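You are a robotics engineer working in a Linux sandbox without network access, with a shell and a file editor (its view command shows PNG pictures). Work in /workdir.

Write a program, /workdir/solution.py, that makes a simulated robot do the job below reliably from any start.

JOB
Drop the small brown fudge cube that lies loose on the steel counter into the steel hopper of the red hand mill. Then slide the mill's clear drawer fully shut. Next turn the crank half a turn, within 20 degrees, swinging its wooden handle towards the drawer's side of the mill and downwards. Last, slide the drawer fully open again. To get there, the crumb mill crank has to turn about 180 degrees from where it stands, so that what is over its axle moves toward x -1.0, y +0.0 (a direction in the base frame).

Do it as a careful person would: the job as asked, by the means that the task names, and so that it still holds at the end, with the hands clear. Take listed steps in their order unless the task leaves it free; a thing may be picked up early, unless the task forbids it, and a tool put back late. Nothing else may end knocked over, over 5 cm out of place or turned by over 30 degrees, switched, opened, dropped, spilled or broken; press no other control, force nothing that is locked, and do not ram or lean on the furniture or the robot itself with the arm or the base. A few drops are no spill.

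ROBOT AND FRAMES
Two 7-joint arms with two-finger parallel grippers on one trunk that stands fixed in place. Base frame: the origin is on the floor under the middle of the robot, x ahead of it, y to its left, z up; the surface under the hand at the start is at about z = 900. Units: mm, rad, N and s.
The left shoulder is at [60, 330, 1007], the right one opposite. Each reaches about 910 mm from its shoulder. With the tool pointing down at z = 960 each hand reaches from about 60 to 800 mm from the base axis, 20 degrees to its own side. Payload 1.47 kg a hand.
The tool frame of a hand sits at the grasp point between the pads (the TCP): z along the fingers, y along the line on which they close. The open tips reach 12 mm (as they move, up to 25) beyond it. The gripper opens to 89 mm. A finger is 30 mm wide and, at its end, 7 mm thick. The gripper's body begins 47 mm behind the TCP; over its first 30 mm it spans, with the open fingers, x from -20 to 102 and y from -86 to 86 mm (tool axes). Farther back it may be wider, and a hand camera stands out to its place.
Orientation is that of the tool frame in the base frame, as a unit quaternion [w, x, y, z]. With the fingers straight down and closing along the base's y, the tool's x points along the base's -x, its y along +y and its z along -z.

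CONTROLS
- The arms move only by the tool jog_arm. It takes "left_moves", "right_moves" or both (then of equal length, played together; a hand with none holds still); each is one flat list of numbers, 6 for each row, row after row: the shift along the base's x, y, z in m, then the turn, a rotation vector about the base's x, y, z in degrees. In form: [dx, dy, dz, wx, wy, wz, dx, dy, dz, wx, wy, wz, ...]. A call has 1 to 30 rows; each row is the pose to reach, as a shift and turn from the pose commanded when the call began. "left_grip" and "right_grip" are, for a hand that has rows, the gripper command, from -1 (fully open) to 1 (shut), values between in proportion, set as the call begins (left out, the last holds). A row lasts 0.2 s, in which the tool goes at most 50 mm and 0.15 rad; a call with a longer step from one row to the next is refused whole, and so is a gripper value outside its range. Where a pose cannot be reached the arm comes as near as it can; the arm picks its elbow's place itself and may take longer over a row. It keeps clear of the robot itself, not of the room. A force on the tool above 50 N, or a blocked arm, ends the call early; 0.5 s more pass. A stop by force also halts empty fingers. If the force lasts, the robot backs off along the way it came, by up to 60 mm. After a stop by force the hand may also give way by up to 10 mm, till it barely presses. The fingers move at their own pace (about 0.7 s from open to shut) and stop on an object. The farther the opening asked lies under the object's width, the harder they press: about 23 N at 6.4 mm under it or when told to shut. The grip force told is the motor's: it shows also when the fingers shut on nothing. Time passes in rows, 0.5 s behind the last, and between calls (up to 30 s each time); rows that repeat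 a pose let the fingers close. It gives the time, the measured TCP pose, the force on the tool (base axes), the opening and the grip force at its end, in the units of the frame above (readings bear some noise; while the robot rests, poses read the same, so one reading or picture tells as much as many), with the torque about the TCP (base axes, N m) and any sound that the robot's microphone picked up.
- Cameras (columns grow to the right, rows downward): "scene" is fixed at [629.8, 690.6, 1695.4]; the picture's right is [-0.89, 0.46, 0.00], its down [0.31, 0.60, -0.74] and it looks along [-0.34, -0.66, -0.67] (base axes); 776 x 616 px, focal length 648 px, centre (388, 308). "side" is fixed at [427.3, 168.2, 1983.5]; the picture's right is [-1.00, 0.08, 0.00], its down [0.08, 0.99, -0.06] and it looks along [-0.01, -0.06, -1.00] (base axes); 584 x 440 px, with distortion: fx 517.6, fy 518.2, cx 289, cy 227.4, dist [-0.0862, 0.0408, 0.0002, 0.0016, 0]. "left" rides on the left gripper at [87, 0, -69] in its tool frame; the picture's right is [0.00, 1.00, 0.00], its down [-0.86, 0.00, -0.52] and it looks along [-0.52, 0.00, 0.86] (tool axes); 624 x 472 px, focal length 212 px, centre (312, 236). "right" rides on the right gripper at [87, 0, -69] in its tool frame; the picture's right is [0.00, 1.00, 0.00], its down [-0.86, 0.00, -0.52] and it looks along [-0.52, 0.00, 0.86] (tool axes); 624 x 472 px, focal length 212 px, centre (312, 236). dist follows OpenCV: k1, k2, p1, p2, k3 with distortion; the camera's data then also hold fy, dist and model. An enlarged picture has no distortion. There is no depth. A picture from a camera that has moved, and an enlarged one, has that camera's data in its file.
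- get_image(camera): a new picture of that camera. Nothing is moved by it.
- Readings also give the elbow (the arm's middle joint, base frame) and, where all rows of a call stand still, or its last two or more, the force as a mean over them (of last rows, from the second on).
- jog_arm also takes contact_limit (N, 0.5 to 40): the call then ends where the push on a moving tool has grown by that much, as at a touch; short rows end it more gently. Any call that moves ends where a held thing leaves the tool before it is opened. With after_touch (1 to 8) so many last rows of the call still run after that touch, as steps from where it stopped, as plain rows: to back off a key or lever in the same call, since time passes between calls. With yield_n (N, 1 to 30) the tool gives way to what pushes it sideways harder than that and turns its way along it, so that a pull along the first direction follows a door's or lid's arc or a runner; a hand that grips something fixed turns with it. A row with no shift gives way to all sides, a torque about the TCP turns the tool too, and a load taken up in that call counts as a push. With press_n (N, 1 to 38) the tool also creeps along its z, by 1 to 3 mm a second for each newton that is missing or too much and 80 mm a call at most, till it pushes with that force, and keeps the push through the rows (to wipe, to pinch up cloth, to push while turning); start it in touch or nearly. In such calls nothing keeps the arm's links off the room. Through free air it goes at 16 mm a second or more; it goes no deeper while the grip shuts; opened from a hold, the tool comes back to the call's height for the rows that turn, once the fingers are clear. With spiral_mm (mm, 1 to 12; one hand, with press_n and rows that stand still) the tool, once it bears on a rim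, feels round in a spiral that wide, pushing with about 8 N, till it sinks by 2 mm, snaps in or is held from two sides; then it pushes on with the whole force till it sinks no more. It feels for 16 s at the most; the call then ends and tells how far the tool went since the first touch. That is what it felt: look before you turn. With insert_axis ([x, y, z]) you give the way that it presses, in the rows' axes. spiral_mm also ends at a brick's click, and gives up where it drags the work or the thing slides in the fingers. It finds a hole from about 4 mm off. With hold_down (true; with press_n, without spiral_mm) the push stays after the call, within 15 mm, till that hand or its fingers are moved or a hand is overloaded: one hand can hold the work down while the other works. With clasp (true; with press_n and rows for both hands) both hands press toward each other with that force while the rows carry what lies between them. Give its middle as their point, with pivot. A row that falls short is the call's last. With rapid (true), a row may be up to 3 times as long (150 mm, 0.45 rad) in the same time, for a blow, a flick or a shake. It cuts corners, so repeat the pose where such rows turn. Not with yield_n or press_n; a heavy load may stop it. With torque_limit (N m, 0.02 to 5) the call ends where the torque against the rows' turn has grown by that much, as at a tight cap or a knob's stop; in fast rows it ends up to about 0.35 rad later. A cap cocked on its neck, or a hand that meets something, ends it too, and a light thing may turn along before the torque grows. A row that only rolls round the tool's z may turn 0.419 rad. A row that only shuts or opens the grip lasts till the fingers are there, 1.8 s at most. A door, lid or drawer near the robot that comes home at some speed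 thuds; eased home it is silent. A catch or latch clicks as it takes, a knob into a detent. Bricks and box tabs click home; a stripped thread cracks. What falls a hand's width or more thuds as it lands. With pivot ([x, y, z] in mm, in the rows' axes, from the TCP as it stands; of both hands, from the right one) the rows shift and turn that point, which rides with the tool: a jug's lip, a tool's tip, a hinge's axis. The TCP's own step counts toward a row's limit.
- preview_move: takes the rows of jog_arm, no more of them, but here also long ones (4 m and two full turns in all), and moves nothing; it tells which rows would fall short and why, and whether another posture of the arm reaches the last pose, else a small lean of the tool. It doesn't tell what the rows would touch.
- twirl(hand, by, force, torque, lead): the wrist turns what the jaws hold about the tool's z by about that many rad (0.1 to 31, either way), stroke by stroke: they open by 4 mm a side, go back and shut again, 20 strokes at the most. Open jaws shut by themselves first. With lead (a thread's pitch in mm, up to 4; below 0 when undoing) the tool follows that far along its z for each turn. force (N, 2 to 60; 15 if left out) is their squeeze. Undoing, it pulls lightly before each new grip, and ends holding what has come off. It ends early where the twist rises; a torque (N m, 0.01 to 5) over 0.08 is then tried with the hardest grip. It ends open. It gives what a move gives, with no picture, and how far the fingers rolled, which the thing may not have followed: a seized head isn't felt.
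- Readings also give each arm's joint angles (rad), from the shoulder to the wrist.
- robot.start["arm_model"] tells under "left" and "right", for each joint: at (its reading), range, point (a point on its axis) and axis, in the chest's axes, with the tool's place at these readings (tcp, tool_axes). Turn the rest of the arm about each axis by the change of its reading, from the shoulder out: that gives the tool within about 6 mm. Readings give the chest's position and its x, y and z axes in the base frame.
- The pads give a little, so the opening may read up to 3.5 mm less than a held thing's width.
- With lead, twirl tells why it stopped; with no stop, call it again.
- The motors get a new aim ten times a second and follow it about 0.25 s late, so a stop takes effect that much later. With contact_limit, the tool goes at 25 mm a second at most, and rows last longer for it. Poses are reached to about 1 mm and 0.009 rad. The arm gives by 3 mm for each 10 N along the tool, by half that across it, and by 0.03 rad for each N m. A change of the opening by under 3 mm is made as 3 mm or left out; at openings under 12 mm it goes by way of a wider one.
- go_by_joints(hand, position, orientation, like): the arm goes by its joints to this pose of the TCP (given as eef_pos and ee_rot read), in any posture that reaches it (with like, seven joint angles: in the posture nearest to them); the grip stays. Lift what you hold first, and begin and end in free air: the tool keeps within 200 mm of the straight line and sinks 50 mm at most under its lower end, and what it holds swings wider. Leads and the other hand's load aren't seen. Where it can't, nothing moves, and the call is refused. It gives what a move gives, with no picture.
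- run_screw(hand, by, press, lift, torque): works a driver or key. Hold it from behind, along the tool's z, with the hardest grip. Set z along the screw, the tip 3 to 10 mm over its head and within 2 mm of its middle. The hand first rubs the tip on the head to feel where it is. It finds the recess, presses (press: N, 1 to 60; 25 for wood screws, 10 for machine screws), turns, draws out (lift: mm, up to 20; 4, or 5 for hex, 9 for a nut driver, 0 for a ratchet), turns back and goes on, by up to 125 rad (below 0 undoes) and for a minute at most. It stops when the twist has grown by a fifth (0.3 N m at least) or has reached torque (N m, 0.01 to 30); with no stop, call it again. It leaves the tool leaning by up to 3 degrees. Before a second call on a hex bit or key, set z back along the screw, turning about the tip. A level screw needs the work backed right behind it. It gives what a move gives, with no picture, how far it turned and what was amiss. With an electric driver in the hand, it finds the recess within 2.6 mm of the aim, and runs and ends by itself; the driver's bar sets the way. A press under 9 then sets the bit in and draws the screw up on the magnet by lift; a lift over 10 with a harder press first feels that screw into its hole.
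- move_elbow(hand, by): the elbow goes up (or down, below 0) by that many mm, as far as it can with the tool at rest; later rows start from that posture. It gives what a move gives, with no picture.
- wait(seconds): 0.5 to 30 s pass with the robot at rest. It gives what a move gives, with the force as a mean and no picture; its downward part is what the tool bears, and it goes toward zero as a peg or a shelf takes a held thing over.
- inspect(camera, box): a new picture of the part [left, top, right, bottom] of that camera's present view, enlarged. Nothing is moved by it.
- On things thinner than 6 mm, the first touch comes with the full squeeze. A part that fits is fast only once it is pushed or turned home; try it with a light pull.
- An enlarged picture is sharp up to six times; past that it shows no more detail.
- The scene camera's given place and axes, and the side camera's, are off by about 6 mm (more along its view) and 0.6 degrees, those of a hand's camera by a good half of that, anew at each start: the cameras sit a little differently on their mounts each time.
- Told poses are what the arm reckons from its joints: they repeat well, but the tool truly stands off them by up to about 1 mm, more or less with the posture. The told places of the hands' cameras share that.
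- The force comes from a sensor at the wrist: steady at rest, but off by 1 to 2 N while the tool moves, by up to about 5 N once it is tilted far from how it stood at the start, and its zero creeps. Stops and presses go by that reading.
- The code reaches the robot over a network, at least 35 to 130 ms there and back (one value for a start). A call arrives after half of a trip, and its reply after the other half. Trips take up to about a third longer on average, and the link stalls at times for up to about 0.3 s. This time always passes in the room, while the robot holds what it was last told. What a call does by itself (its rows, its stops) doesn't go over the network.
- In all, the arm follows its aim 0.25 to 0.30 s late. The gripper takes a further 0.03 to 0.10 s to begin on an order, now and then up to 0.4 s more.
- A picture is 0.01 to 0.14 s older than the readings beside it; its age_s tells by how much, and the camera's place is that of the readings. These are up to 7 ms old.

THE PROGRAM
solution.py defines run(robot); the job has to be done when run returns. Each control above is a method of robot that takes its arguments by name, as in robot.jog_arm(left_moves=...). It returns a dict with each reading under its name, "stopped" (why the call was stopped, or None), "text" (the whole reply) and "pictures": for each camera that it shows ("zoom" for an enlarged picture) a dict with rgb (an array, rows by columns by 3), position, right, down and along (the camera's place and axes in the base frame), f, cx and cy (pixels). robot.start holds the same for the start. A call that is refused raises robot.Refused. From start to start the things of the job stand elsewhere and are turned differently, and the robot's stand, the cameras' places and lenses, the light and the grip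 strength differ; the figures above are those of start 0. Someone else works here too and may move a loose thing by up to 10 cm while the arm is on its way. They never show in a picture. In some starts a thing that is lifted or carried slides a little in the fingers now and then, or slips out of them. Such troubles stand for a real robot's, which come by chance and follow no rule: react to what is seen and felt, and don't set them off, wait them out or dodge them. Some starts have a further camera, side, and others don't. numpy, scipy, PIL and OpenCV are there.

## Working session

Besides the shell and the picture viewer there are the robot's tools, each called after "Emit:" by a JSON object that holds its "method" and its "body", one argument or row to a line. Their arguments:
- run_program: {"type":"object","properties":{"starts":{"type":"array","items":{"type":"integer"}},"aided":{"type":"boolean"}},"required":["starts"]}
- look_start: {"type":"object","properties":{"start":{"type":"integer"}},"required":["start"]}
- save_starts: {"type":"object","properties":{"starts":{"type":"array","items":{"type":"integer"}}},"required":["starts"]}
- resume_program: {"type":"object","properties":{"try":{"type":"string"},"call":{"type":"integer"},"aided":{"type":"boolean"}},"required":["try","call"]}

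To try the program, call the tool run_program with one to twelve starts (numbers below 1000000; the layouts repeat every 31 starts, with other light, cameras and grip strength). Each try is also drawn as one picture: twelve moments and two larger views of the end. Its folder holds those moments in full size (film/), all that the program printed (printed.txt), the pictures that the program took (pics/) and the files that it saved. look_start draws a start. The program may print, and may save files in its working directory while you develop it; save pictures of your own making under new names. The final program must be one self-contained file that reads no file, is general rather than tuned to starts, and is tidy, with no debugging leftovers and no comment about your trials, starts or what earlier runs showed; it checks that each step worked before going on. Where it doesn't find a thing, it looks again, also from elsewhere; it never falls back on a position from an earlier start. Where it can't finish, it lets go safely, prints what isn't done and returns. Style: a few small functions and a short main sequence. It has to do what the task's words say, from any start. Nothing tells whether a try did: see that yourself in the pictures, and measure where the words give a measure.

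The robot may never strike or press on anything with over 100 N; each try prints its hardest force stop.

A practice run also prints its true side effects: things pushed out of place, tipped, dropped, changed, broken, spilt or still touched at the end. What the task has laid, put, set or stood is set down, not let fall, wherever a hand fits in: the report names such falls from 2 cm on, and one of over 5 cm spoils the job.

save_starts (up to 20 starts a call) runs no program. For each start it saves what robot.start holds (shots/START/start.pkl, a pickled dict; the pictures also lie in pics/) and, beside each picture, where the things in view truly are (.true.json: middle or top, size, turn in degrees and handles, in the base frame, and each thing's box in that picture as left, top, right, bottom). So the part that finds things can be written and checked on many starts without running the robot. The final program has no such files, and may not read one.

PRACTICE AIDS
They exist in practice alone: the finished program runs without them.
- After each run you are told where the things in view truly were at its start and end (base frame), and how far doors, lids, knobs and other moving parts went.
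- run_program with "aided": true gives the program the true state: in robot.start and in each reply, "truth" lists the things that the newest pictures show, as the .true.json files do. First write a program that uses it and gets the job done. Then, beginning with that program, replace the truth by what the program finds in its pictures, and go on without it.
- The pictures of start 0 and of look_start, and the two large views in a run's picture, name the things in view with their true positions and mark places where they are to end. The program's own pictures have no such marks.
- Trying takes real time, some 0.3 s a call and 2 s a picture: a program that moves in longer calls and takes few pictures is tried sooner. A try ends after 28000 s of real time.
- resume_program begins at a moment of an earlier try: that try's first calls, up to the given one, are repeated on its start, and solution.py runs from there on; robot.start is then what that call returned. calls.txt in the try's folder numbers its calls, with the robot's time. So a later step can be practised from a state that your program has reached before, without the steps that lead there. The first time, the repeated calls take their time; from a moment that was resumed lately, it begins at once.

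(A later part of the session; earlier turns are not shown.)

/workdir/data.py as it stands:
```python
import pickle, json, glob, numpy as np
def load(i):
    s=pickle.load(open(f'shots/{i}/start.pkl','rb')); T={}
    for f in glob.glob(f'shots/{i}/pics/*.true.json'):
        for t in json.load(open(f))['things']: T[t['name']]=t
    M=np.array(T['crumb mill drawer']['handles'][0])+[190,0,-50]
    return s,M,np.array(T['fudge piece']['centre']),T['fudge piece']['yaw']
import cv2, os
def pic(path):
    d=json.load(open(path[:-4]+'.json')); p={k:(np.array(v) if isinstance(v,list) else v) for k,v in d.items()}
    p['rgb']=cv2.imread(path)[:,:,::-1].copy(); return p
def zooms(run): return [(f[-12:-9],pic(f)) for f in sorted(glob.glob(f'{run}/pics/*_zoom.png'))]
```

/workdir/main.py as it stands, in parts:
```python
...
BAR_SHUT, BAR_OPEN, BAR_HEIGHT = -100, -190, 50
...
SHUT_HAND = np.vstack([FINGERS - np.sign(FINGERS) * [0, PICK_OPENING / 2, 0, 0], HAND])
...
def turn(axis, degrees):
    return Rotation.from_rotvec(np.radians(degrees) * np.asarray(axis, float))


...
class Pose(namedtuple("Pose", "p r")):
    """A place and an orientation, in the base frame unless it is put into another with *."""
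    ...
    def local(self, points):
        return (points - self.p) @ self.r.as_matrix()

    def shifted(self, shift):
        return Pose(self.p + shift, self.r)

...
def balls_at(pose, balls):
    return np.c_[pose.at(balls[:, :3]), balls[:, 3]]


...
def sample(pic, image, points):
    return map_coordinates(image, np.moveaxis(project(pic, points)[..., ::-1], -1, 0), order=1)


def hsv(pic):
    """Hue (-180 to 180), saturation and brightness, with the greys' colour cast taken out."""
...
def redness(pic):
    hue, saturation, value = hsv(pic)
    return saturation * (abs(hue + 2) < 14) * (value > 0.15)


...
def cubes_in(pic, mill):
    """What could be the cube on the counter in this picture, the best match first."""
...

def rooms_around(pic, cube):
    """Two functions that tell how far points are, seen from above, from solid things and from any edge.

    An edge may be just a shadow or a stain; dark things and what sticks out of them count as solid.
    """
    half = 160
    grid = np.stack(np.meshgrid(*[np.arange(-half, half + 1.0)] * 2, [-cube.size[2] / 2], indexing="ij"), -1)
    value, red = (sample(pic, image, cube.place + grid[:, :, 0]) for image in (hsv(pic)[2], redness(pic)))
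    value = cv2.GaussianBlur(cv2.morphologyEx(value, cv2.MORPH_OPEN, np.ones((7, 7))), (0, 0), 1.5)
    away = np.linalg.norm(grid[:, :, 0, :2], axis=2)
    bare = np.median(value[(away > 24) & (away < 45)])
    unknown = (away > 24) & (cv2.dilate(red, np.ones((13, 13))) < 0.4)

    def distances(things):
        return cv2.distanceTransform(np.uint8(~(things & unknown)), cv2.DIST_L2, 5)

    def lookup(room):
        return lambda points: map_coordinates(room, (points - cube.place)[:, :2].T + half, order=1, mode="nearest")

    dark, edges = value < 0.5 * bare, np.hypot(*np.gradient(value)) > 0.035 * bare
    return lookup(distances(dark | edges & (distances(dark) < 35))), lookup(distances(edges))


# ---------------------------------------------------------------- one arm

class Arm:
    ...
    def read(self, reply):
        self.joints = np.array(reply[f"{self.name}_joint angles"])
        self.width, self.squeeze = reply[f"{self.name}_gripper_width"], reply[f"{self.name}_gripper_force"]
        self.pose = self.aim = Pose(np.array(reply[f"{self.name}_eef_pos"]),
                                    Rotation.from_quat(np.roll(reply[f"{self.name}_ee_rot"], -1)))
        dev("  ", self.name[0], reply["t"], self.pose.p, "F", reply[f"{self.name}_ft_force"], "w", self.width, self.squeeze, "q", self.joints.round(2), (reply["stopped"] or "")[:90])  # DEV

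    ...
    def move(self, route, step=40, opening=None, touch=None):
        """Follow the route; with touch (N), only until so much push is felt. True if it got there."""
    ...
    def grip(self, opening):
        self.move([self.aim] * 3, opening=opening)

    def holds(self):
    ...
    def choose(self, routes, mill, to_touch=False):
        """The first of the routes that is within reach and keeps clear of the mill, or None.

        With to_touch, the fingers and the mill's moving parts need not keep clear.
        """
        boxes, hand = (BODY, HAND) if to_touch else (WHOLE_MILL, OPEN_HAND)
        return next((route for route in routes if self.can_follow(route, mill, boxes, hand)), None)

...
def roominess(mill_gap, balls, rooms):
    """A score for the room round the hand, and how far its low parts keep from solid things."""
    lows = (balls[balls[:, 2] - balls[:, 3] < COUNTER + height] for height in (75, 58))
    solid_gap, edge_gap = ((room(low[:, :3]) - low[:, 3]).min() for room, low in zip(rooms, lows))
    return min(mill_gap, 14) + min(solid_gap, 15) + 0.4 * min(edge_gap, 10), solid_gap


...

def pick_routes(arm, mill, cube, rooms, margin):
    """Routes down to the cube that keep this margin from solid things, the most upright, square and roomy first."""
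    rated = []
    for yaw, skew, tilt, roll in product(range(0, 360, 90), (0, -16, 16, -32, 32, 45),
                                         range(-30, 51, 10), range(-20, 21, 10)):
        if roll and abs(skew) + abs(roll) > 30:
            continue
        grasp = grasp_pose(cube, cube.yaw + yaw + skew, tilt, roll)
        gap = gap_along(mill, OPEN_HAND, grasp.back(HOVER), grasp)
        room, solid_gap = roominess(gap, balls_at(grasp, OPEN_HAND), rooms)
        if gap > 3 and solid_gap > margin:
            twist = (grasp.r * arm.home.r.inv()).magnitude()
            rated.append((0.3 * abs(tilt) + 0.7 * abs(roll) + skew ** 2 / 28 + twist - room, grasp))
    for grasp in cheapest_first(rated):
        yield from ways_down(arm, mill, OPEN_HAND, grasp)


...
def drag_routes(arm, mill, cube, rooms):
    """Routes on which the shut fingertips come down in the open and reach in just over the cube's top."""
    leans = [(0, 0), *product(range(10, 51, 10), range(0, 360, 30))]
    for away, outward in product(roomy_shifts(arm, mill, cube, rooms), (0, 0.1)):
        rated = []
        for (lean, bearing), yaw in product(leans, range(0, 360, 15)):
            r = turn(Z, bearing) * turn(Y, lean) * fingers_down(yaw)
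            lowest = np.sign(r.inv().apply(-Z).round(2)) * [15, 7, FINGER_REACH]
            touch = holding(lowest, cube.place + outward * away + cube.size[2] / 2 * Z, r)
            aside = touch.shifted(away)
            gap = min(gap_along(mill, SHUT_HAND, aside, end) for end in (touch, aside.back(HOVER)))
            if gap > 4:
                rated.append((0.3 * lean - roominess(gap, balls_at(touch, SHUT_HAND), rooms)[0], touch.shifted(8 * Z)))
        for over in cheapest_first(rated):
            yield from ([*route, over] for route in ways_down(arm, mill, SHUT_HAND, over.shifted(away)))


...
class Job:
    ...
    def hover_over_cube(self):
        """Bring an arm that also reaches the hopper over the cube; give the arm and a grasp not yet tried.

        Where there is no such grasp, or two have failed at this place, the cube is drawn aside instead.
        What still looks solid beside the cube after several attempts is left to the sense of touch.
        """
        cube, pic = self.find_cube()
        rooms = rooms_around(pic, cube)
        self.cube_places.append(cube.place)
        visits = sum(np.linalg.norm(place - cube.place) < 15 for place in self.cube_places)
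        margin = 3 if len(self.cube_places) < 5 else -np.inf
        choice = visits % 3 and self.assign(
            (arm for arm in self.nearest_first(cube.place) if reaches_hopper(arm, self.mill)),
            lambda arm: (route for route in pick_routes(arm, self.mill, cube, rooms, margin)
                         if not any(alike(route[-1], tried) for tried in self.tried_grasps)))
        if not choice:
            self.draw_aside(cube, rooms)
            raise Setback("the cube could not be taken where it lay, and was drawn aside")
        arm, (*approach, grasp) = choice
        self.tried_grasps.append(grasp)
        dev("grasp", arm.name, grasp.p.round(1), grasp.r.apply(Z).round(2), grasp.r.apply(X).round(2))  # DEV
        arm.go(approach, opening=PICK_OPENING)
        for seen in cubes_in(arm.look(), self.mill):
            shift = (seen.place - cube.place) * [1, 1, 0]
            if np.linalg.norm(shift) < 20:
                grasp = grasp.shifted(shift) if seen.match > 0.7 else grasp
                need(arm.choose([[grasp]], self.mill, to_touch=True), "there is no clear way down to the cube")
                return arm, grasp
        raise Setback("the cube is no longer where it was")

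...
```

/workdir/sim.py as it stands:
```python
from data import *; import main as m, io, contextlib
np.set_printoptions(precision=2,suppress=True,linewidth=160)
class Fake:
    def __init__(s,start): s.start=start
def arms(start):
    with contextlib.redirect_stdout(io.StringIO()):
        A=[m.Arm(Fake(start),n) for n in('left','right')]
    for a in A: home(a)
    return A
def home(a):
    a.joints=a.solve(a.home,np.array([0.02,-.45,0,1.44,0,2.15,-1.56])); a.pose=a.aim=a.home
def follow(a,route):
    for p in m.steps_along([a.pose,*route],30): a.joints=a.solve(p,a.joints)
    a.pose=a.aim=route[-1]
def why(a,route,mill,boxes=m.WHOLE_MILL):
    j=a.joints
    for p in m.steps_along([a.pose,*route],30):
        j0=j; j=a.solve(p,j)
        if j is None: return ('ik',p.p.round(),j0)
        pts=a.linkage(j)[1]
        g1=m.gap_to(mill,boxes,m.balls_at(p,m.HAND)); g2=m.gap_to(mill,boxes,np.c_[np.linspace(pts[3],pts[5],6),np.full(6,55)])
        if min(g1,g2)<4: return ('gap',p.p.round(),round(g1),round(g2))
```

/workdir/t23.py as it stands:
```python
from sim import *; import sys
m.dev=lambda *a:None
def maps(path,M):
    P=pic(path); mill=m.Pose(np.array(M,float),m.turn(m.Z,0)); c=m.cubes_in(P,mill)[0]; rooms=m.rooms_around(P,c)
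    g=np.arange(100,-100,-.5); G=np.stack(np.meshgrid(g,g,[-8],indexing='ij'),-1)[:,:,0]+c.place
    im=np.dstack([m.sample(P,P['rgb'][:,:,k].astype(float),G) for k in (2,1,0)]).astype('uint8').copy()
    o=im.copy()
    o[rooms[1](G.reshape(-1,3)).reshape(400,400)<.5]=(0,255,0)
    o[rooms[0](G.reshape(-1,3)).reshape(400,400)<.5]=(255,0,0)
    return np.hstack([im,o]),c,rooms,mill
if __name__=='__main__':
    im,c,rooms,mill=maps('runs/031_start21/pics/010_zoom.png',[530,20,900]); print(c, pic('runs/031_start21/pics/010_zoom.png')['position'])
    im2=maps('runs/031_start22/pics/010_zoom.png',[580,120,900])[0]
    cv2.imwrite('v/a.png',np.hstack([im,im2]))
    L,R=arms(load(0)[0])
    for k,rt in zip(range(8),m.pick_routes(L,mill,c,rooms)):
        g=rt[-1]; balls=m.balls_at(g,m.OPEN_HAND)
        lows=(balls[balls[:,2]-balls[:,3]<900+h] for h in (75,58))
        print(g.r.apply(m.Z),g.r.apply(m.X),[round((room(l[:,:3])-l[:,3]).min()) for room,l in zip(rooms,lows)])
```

```bash
cd /workdir && cat > t25.py <<'E'
from sim import *; import sys
from multiprocessing import Pool
m.dev=lambda *a:None
S=load(0)[0]
def one(d):
    st=int(d.split('start')[1]); _,M,F,yaw=load(st%31); mill=m.Pose(M,m.turn(m.Z,0))
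    for n,P in zooms(d)[:6]:
        if abs(P['position'][2]-1258)>25: continue
        cs=[c for c in m.cubes_in(P,mill)[:1] if c.match>.77]
        if not cs or np.linalg.norm((P['position']-cs[0].place)[:2])>130: continue
        c=cs[0]; rooms=m.rooms_around(P,c); L,R=arms(S); a=min((L,R),key=lambda a:np.linalg.norm(c.place-a.points[0]))
        r=a.choose(m.pick_routes(a,mill,c,rooms,3),mill)
        if not r: return f'{d} {n} L{st%31} {(c.place-M).round()} NONE solid{rooms[0]([c.place])[0]:.0f}'
        g=r[-1]; y=g.r.apply(m.Y); sk=(np.degrees(np.arctan2(y[1],y[0]))-c.yaw+45)%90-45; roll=np.degrees(np.arcsin(y[2]))
        sg=m.roominess(0,m.balls_at(g,m.OPEN_HAND),rooms)[1]
        return f'{d} {n} L{st%31} {(c.place-M).round()} skew{sk:.0f} roll{roll:.0f} up{-g.r.apply(m.Z)[2]:.2f} solid{sg:.0f}' + (' !' if abs(sk)>20 or abs(roll)>12 or sg<12 else '')
if __name__=='__main__':
    ds=[d for k in ('013','014','017','024','025','026','030','031') for d in sorted(glob.glob(f'runs/{k}_*'))]
    with Pool(2) as p: R=p.map(one,ds)
    print(len(R),sum(r is None for r in R))
    for r in R:
        if r and ('NONE' in r or '!' in r): print(r)
E
time python t25.py; rm -f log.txt
```

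```text
92 0
runs/013_start1 009 L1 [-192.  182.    8.] NONE solid24
runs/013_start13 009 L13 [-179.   94.    8.] skew0 roll20 up0.93 solid16 !
runs/013_start14 010 L14 [-27. 208.   8.] skew0 roll-10 up0.98 solid4 !
runs/013_start16 010 L16 [ 40. 218.   8.] skew0 roll-10 up0.98 solid10 !
runs/013_start20 010 L20 [-117.  106.    8.] skew0 roll20 up0.94 solid33 !
runs/013_start7 007 L7 [  6. 130.   8.] skew-0 roll20 up0.88 solid20 !
runs/014_start35 010 L4 [-87. 341.   8.] skew0 roll-10 up0.98 solid11 !
runs/014_start38 008 L7 [  2. 130.   8.] skew0 roll20 up0.88 solid19 !
runs/017_start100 007 L7 [  5. 136.   8.] skew0 roll20 up0.88 solid21 !
runs/017_start63 010 L1 [-194.  185.    8.] skew0 roll20 up0.94 solid10 !
runs/017_start69 008 L7 [ -2. 135.   8.] skew0 roll20 up0.88 solid20 !
runs/017_start75 010 L13 [-179.   95.    8.] skew0 roll20 up0.93 solid15 !
runs/017_start76 010 L14 [-25. 206.   8.] skew-0 roll0 up0.98 solid6 !
runs/017_start81 010 L19 [-97. 129.   8.] skew0 roll-20 up0.94 solid46 !
runs/017_start82 010 L20 [-117.  101.    8.] skew0 roll20 up0.94 solid33 !
runs/024_start94 009 L1 [-192.  177.    8.] NONE solid24
runs/024_start97 010 L4 [-89. 348.   8.] skew0 roll-10 up0.98 solid11 !
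runs/025_start106 010 L13 [-179.   92.    8.] skew-0 roll20 up0.88 solid3 !
runs/025_start107 010 L14 [-25. 206.   8.] skew0 roll-10 up0.98 solid5 !
runs/025_start109 010 L16 [ 43. 221.   8.] skew0 roll-10 up0.98 solid8 !
runs/025_start113 010 L20 [-118.  101.    8.] skew0 roll20 up0.94 solid35 !
runs/025_start131 008 L7 [ 12. 127.   8.] skew-0 roll20 up0.88 solid24 !
runs/025_start162 007 L7 [  4. 126.   8.] skew0 roll20 up0.88 solid19 !
runs/025_start97 010 L4 [-89. 348.   8.] skew0 roll-10 up0.98 solid11 !
runs/026_start12345 007 L7 [  4. 131.   8.] skew0 roll20 up0.88 solid22 !
runs/026_start23456 010 L20 [-114.  105.    8.] skew0 roll20 up0.94 solid34 !
runs/026_start6121 010 L14 [-23. 205.   8.] skew0 roll-10 up0.98 solid5 !
runs/026_start999999 009 L1 [-197.  181.    8.] skew32 roll0 up0.98 solid3 !
runs/030_start111111 008 L7 [  4. 132.   8.] skew0 roll20 up0.88 solid20 !
runs/030_start222222 010 L14 [-25. 211.   8.] skew0 roll-10 up0.98 solid5 !
runs/030_start555555 010 L4 [-87. 342.   8.] skew0 roll-10 up0.98 solid10 !
runs/030_start90123 010 L6 [-188.  385.    8.] skew0 roll0 up0.98 solid9 !
runs/031_start21 010 L21 [-69. 297.   8.] NONE solid24
runs/031_start22 010 L22 [116.  31.   8.] NONE solid63
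runs/031_start24 009 L24 [-193.  136.    8.] NONE solid24
runs/031_start26 010 L26 [ 95. 207.   8.] skew0 roll0 up1.00 solid11 !
runs/031_start30 010 L30 [-173.   70.    8.] NONE solid43
real	0m18.478s
user	0m33.849s
sys	0m1.121s
```

```bash
cd /workdir && cat > t26.py <<'E'
from t23 import *
ims=[]
for a in sys.argv[1:]:
    d,n=a.split(':'); st=int(d.split('start')[1]); M=load(st%31)[1]
    ims.append(maps(f'runs/{d}/pics/{int(n):03d}_zoom.png',M)[0])
while len(ims)%2: ims.append(ims[0]*0)
cv2.imwrite('v/a.png',np.vstack([np.hstack(ims[k:k+2]) for k in range(0,len(ims),2)]))
E
python t26.py 013_start1:9 031_start24:9 017_start63:10 025_start106:10 013_start14:10 030_start90123:10; rm -f log.txt
```

```text
(no output)
```

View /workdir/v/a.png

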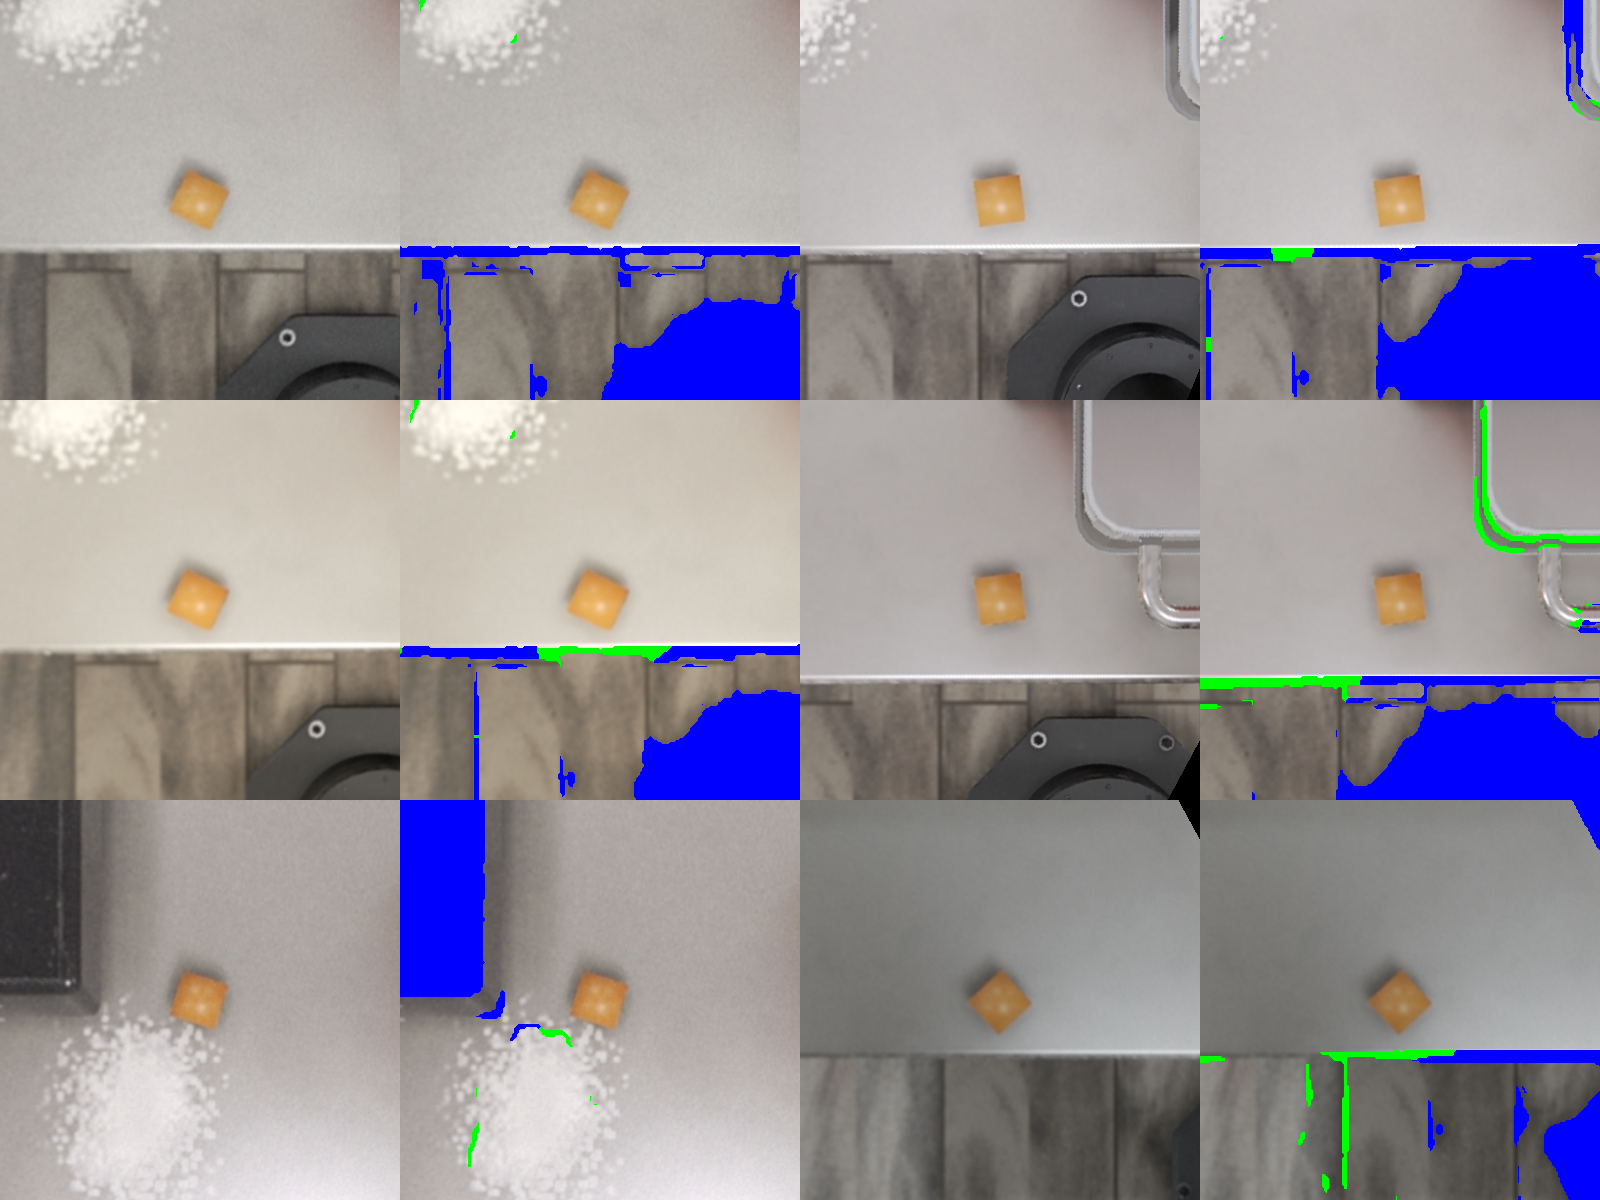

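```bash
cd /workdir && python - <<'E'
s=open('main.py').read()
def rep(a,b):
    global s
    assert s.count(a)==1,(s.count(a),a)
    s=s.replace(a,b)
a=s.index('def rooms_around'); b=s.index('# ---------------------------------------------------------------- one arm')
s=s[:a]+'''def rooms_around(pic, mill, cube):
    """Two functions that tell how far points are, seen from above, from solid things and from any edge.

    An edge may be just a shadow or a stain; dark things and what sticks out of them count as solid.
    What is dark in front of the open drawer is the floor, beyond the counter's edge.
    """
    half = 160
    offsets = np.stack(np.meshgrid(*[np.arange(-half, half + 1.0)] * 2, [-cube.size[2] / 2], indexing="ij"), -1)
    grid, away = cube.place + offsets[:, :, 0], np.linalg.norm(offsets[:, :, 0, :2], axis=2)
    value, red = (sample(pic, image, grid) for image in (hsv(pic)[2], redness(pic)))
    value = cv2.GaussianBlur(cv2.morphologyEx(value, cv2.MORPH_OPEN, np.ones((7, 7))), (0, 0), 1.5)
    bare = np.median(value[(away > 24) & (away < 45)])
    unknown = (away > 24) & (cv2.dilate(red, np.ones((13, 13))) < 0.4)
    dark = (value < 0.5 * bare) & (mill.local(grid)[:, :, 0] > BAR_OPEN)
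    edges = np.hypot(*np.gradient(value)) > 0.035 * bare

    def distances(things):
        return cv2.distanceTransform(np.uint8(~(things & unknown)), cv2.DIST_L2, 5)

    def lookup(room):
        return lambda points: map_coordinates(room, (points - cube.place)[:, :2].T + half, order=1, mode="nearest")

    return lookup(distances(dark | edges & (distances(dark) < 35))), lookup(distances(edges))


'''+s[b:]
rep('rooms = rooms_around(pic, cube)','rooms = rooms_around(pic, self.mill, cube)')
rep('''        self.move([self.aim] * 3, opening=opening)
''','''        """Set the opening and let the fingers get there, also where the call ends early."""
        if not self.move([self.aim] * 3, opening=opening):
            self.move([self.aim] * 3)
''')
rep('''def pick_routes(arm, mill, cube, rooms, margin):
    """Routes down to the cube that keep this margin from solid things, the most upright, square and roomy first."""
    rated = []
    for yaw, skew, tilt, roll in product(range(0, 360, 90), (0, -16, 16, -32, 32, 45),
                                         range(-30, 51, 10), range(-20, 21, 10)):
''','''def pick_routes(arm, mill, cube, rooms, choosy):
    """Routes down to the cube, the most upright, square and roomy first.

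    If choosy, none that takes it by its corners or comes close to a solid thing.
    """
    skews, margin = ((0, -16, 16), 3) if choosy else ((0, -16, 16, -32, 32, 45), -np.inf)
    rated = []
    for yaw, skew, tilt, roll in product(range(0, 360, 90), skews, range(-30, 51, 10), range(-20, 21, 10)):
''')
rep('''                rated.append((0.3 * lean - roominess(gap, balls_at(touch, SHUT_HAND), rooms)[0], touch.shifted(8 * Z)))
''','''                room, _ = roominess(gap, balls_at(touch, SHUT_HAND), rooms)
                rated.append((0.3 * lean - room, touch.shifted(8 * Z)))
''')
rep('''        What still looks solid beside the cube after several attempts is left to the sense of touch.
''','''        After several attempts, awkward grasps will do too.
''')
rep('''        margin = 3 if len(self.cube_places) < 5 else -np.inf
''','')
rep('pick_routes(arm, self.mill, cube, rooms, margin)\n','pick_routes(arm, self.mill, cube, rooms, len(self.cube_places) < 6)\n')
open('main.py','w').write(s)
for f in ('t23.py','t25.py'):
    t=open(f).read().replace('rooms_around(P,c)','rooms_around(P,mill,c)'); open(f,'w').write(t)
E
awk 'length>118' main.py | grep -v '# DEV'; python t25.py; python t26.py 013_start7:7 026_start12345:7 031_start26:10 013_start16:10; rm -f log.txt
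```

```text
92 0
runs/013_start14 010 L14 [-27. 208.   8.] skew0 roll-10 up0.98 solid4 !
runs/013_start16 010 L16 [ 40. 218.   8.] skew0 roll-10 up0.98 solid10 !
runs/013_start7 007 L7 [  6. 130.   8.] skew-0 roll20 up0.88 solid20 !
runs/014_start35 010 L4 [-87. 341.   8.] skew0 roll-10 up0.98 solid11 !
runs/014_start38 008 L7 [  2. 130.   8.] skew0 roll20 up0.88 solid19 !
runs/017_start100 007 L7 [  5. 136.   8.] skew0 roll20 up0.88 solid21 !
runs/017_start69 008 L7 [ -2. 135.   8.] skew0 roll20 up0.88 solid20 !
runs/017_start76 010 L14 [-25. 206.   8.] skew-0 roll0 up0.98 solid6 !
runs/017_start81 010 L19 [-97. 129.   8.] skew0 roll-20 up0.94 solid46 !
runs/017_start82 010 L20 [-117.  101.    8.] skew0 roll20 up0.94 solid86 !
runs/024_start97 010 L4 [-89. 348.   8.] skew0 roll-10 up0.98 solid11 !
runs/025_start107 010 L14 [-25. 206.   8.] skew0 roll-10 up0.98 solid5 !
runs/025_start109 010 L16 [ 43. 221.   8.] skew0 roll-10 up0.98 solid8 !
runs/025_start113 010 L20 [-118.  101.    8.] skew0 roll20 up0.94 solid75 !
runs/025_start131 008 L7 [ 12. 127.   8.] skew-0 roll20 up0.88 solid24 !
runs/025_start162 007 L7 [  4. 126.   8.] skew0 roll20 up0.88 solid19 !
runs/025_start97 010 L4 [-89. 348.   8.] skew0 roll-10 up0.98 solid11 !
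runs/026_start12345 007 L7 [  4. 131.   8.] skew0 roll20 up0.88 solid22 !
runs/026_start6121 010 L14 [-23. 205.   8.] skew0 roll-10 up0.98 solid5 !
runs/030_start111111 008 L7 [  4. 132.   8.] skew0 roll20 up0.88 solid20 !
runs/030_start222222 010 L14 [-25. 211.   8.] skew0 roll-10 up0.98 solid5 !
runs/030_start555555 010 L4 [-87. 342.   8.] skew0 roll-10 up0.98 solid10 !
runs/031_start21 010 L21 [-69. 297.   8.] NONE solid24
runs/031_start22 010 L22 [116.  31.   8.] NONE solid63
runs/031_start26 010 L26 [ 95. 207.   8.] skew0 roll0 up1.00 solid11 !
runs/031_start30 010 L30 [-173.   70.    8.] NONE solid136
```

View /workdir/v/a.png

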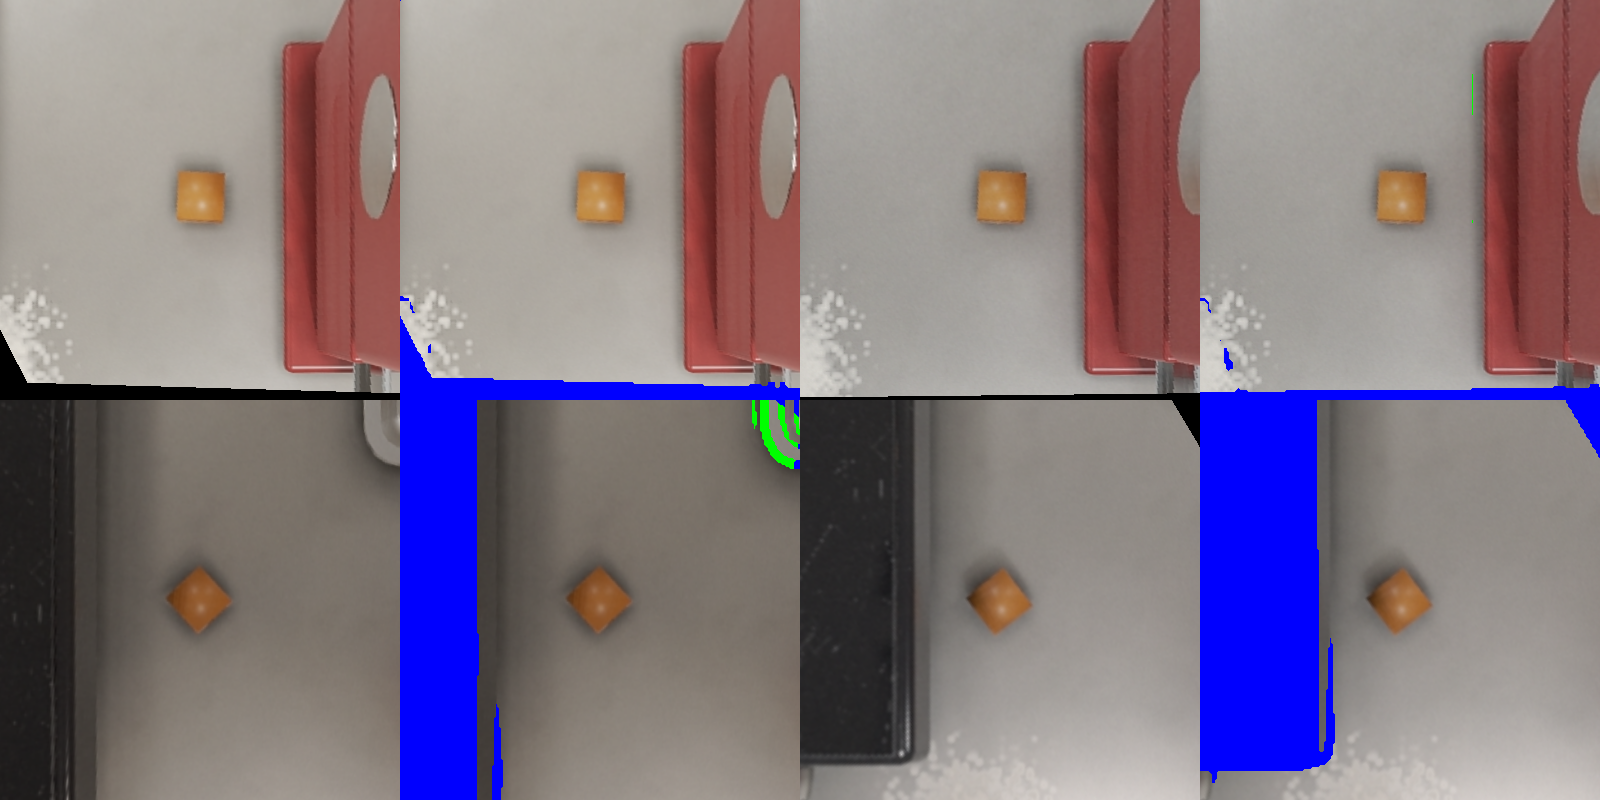

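```bash
cd /workdir && cp main.py solution.py && cp main.py main_v21.py
```

```text
(no output)
```

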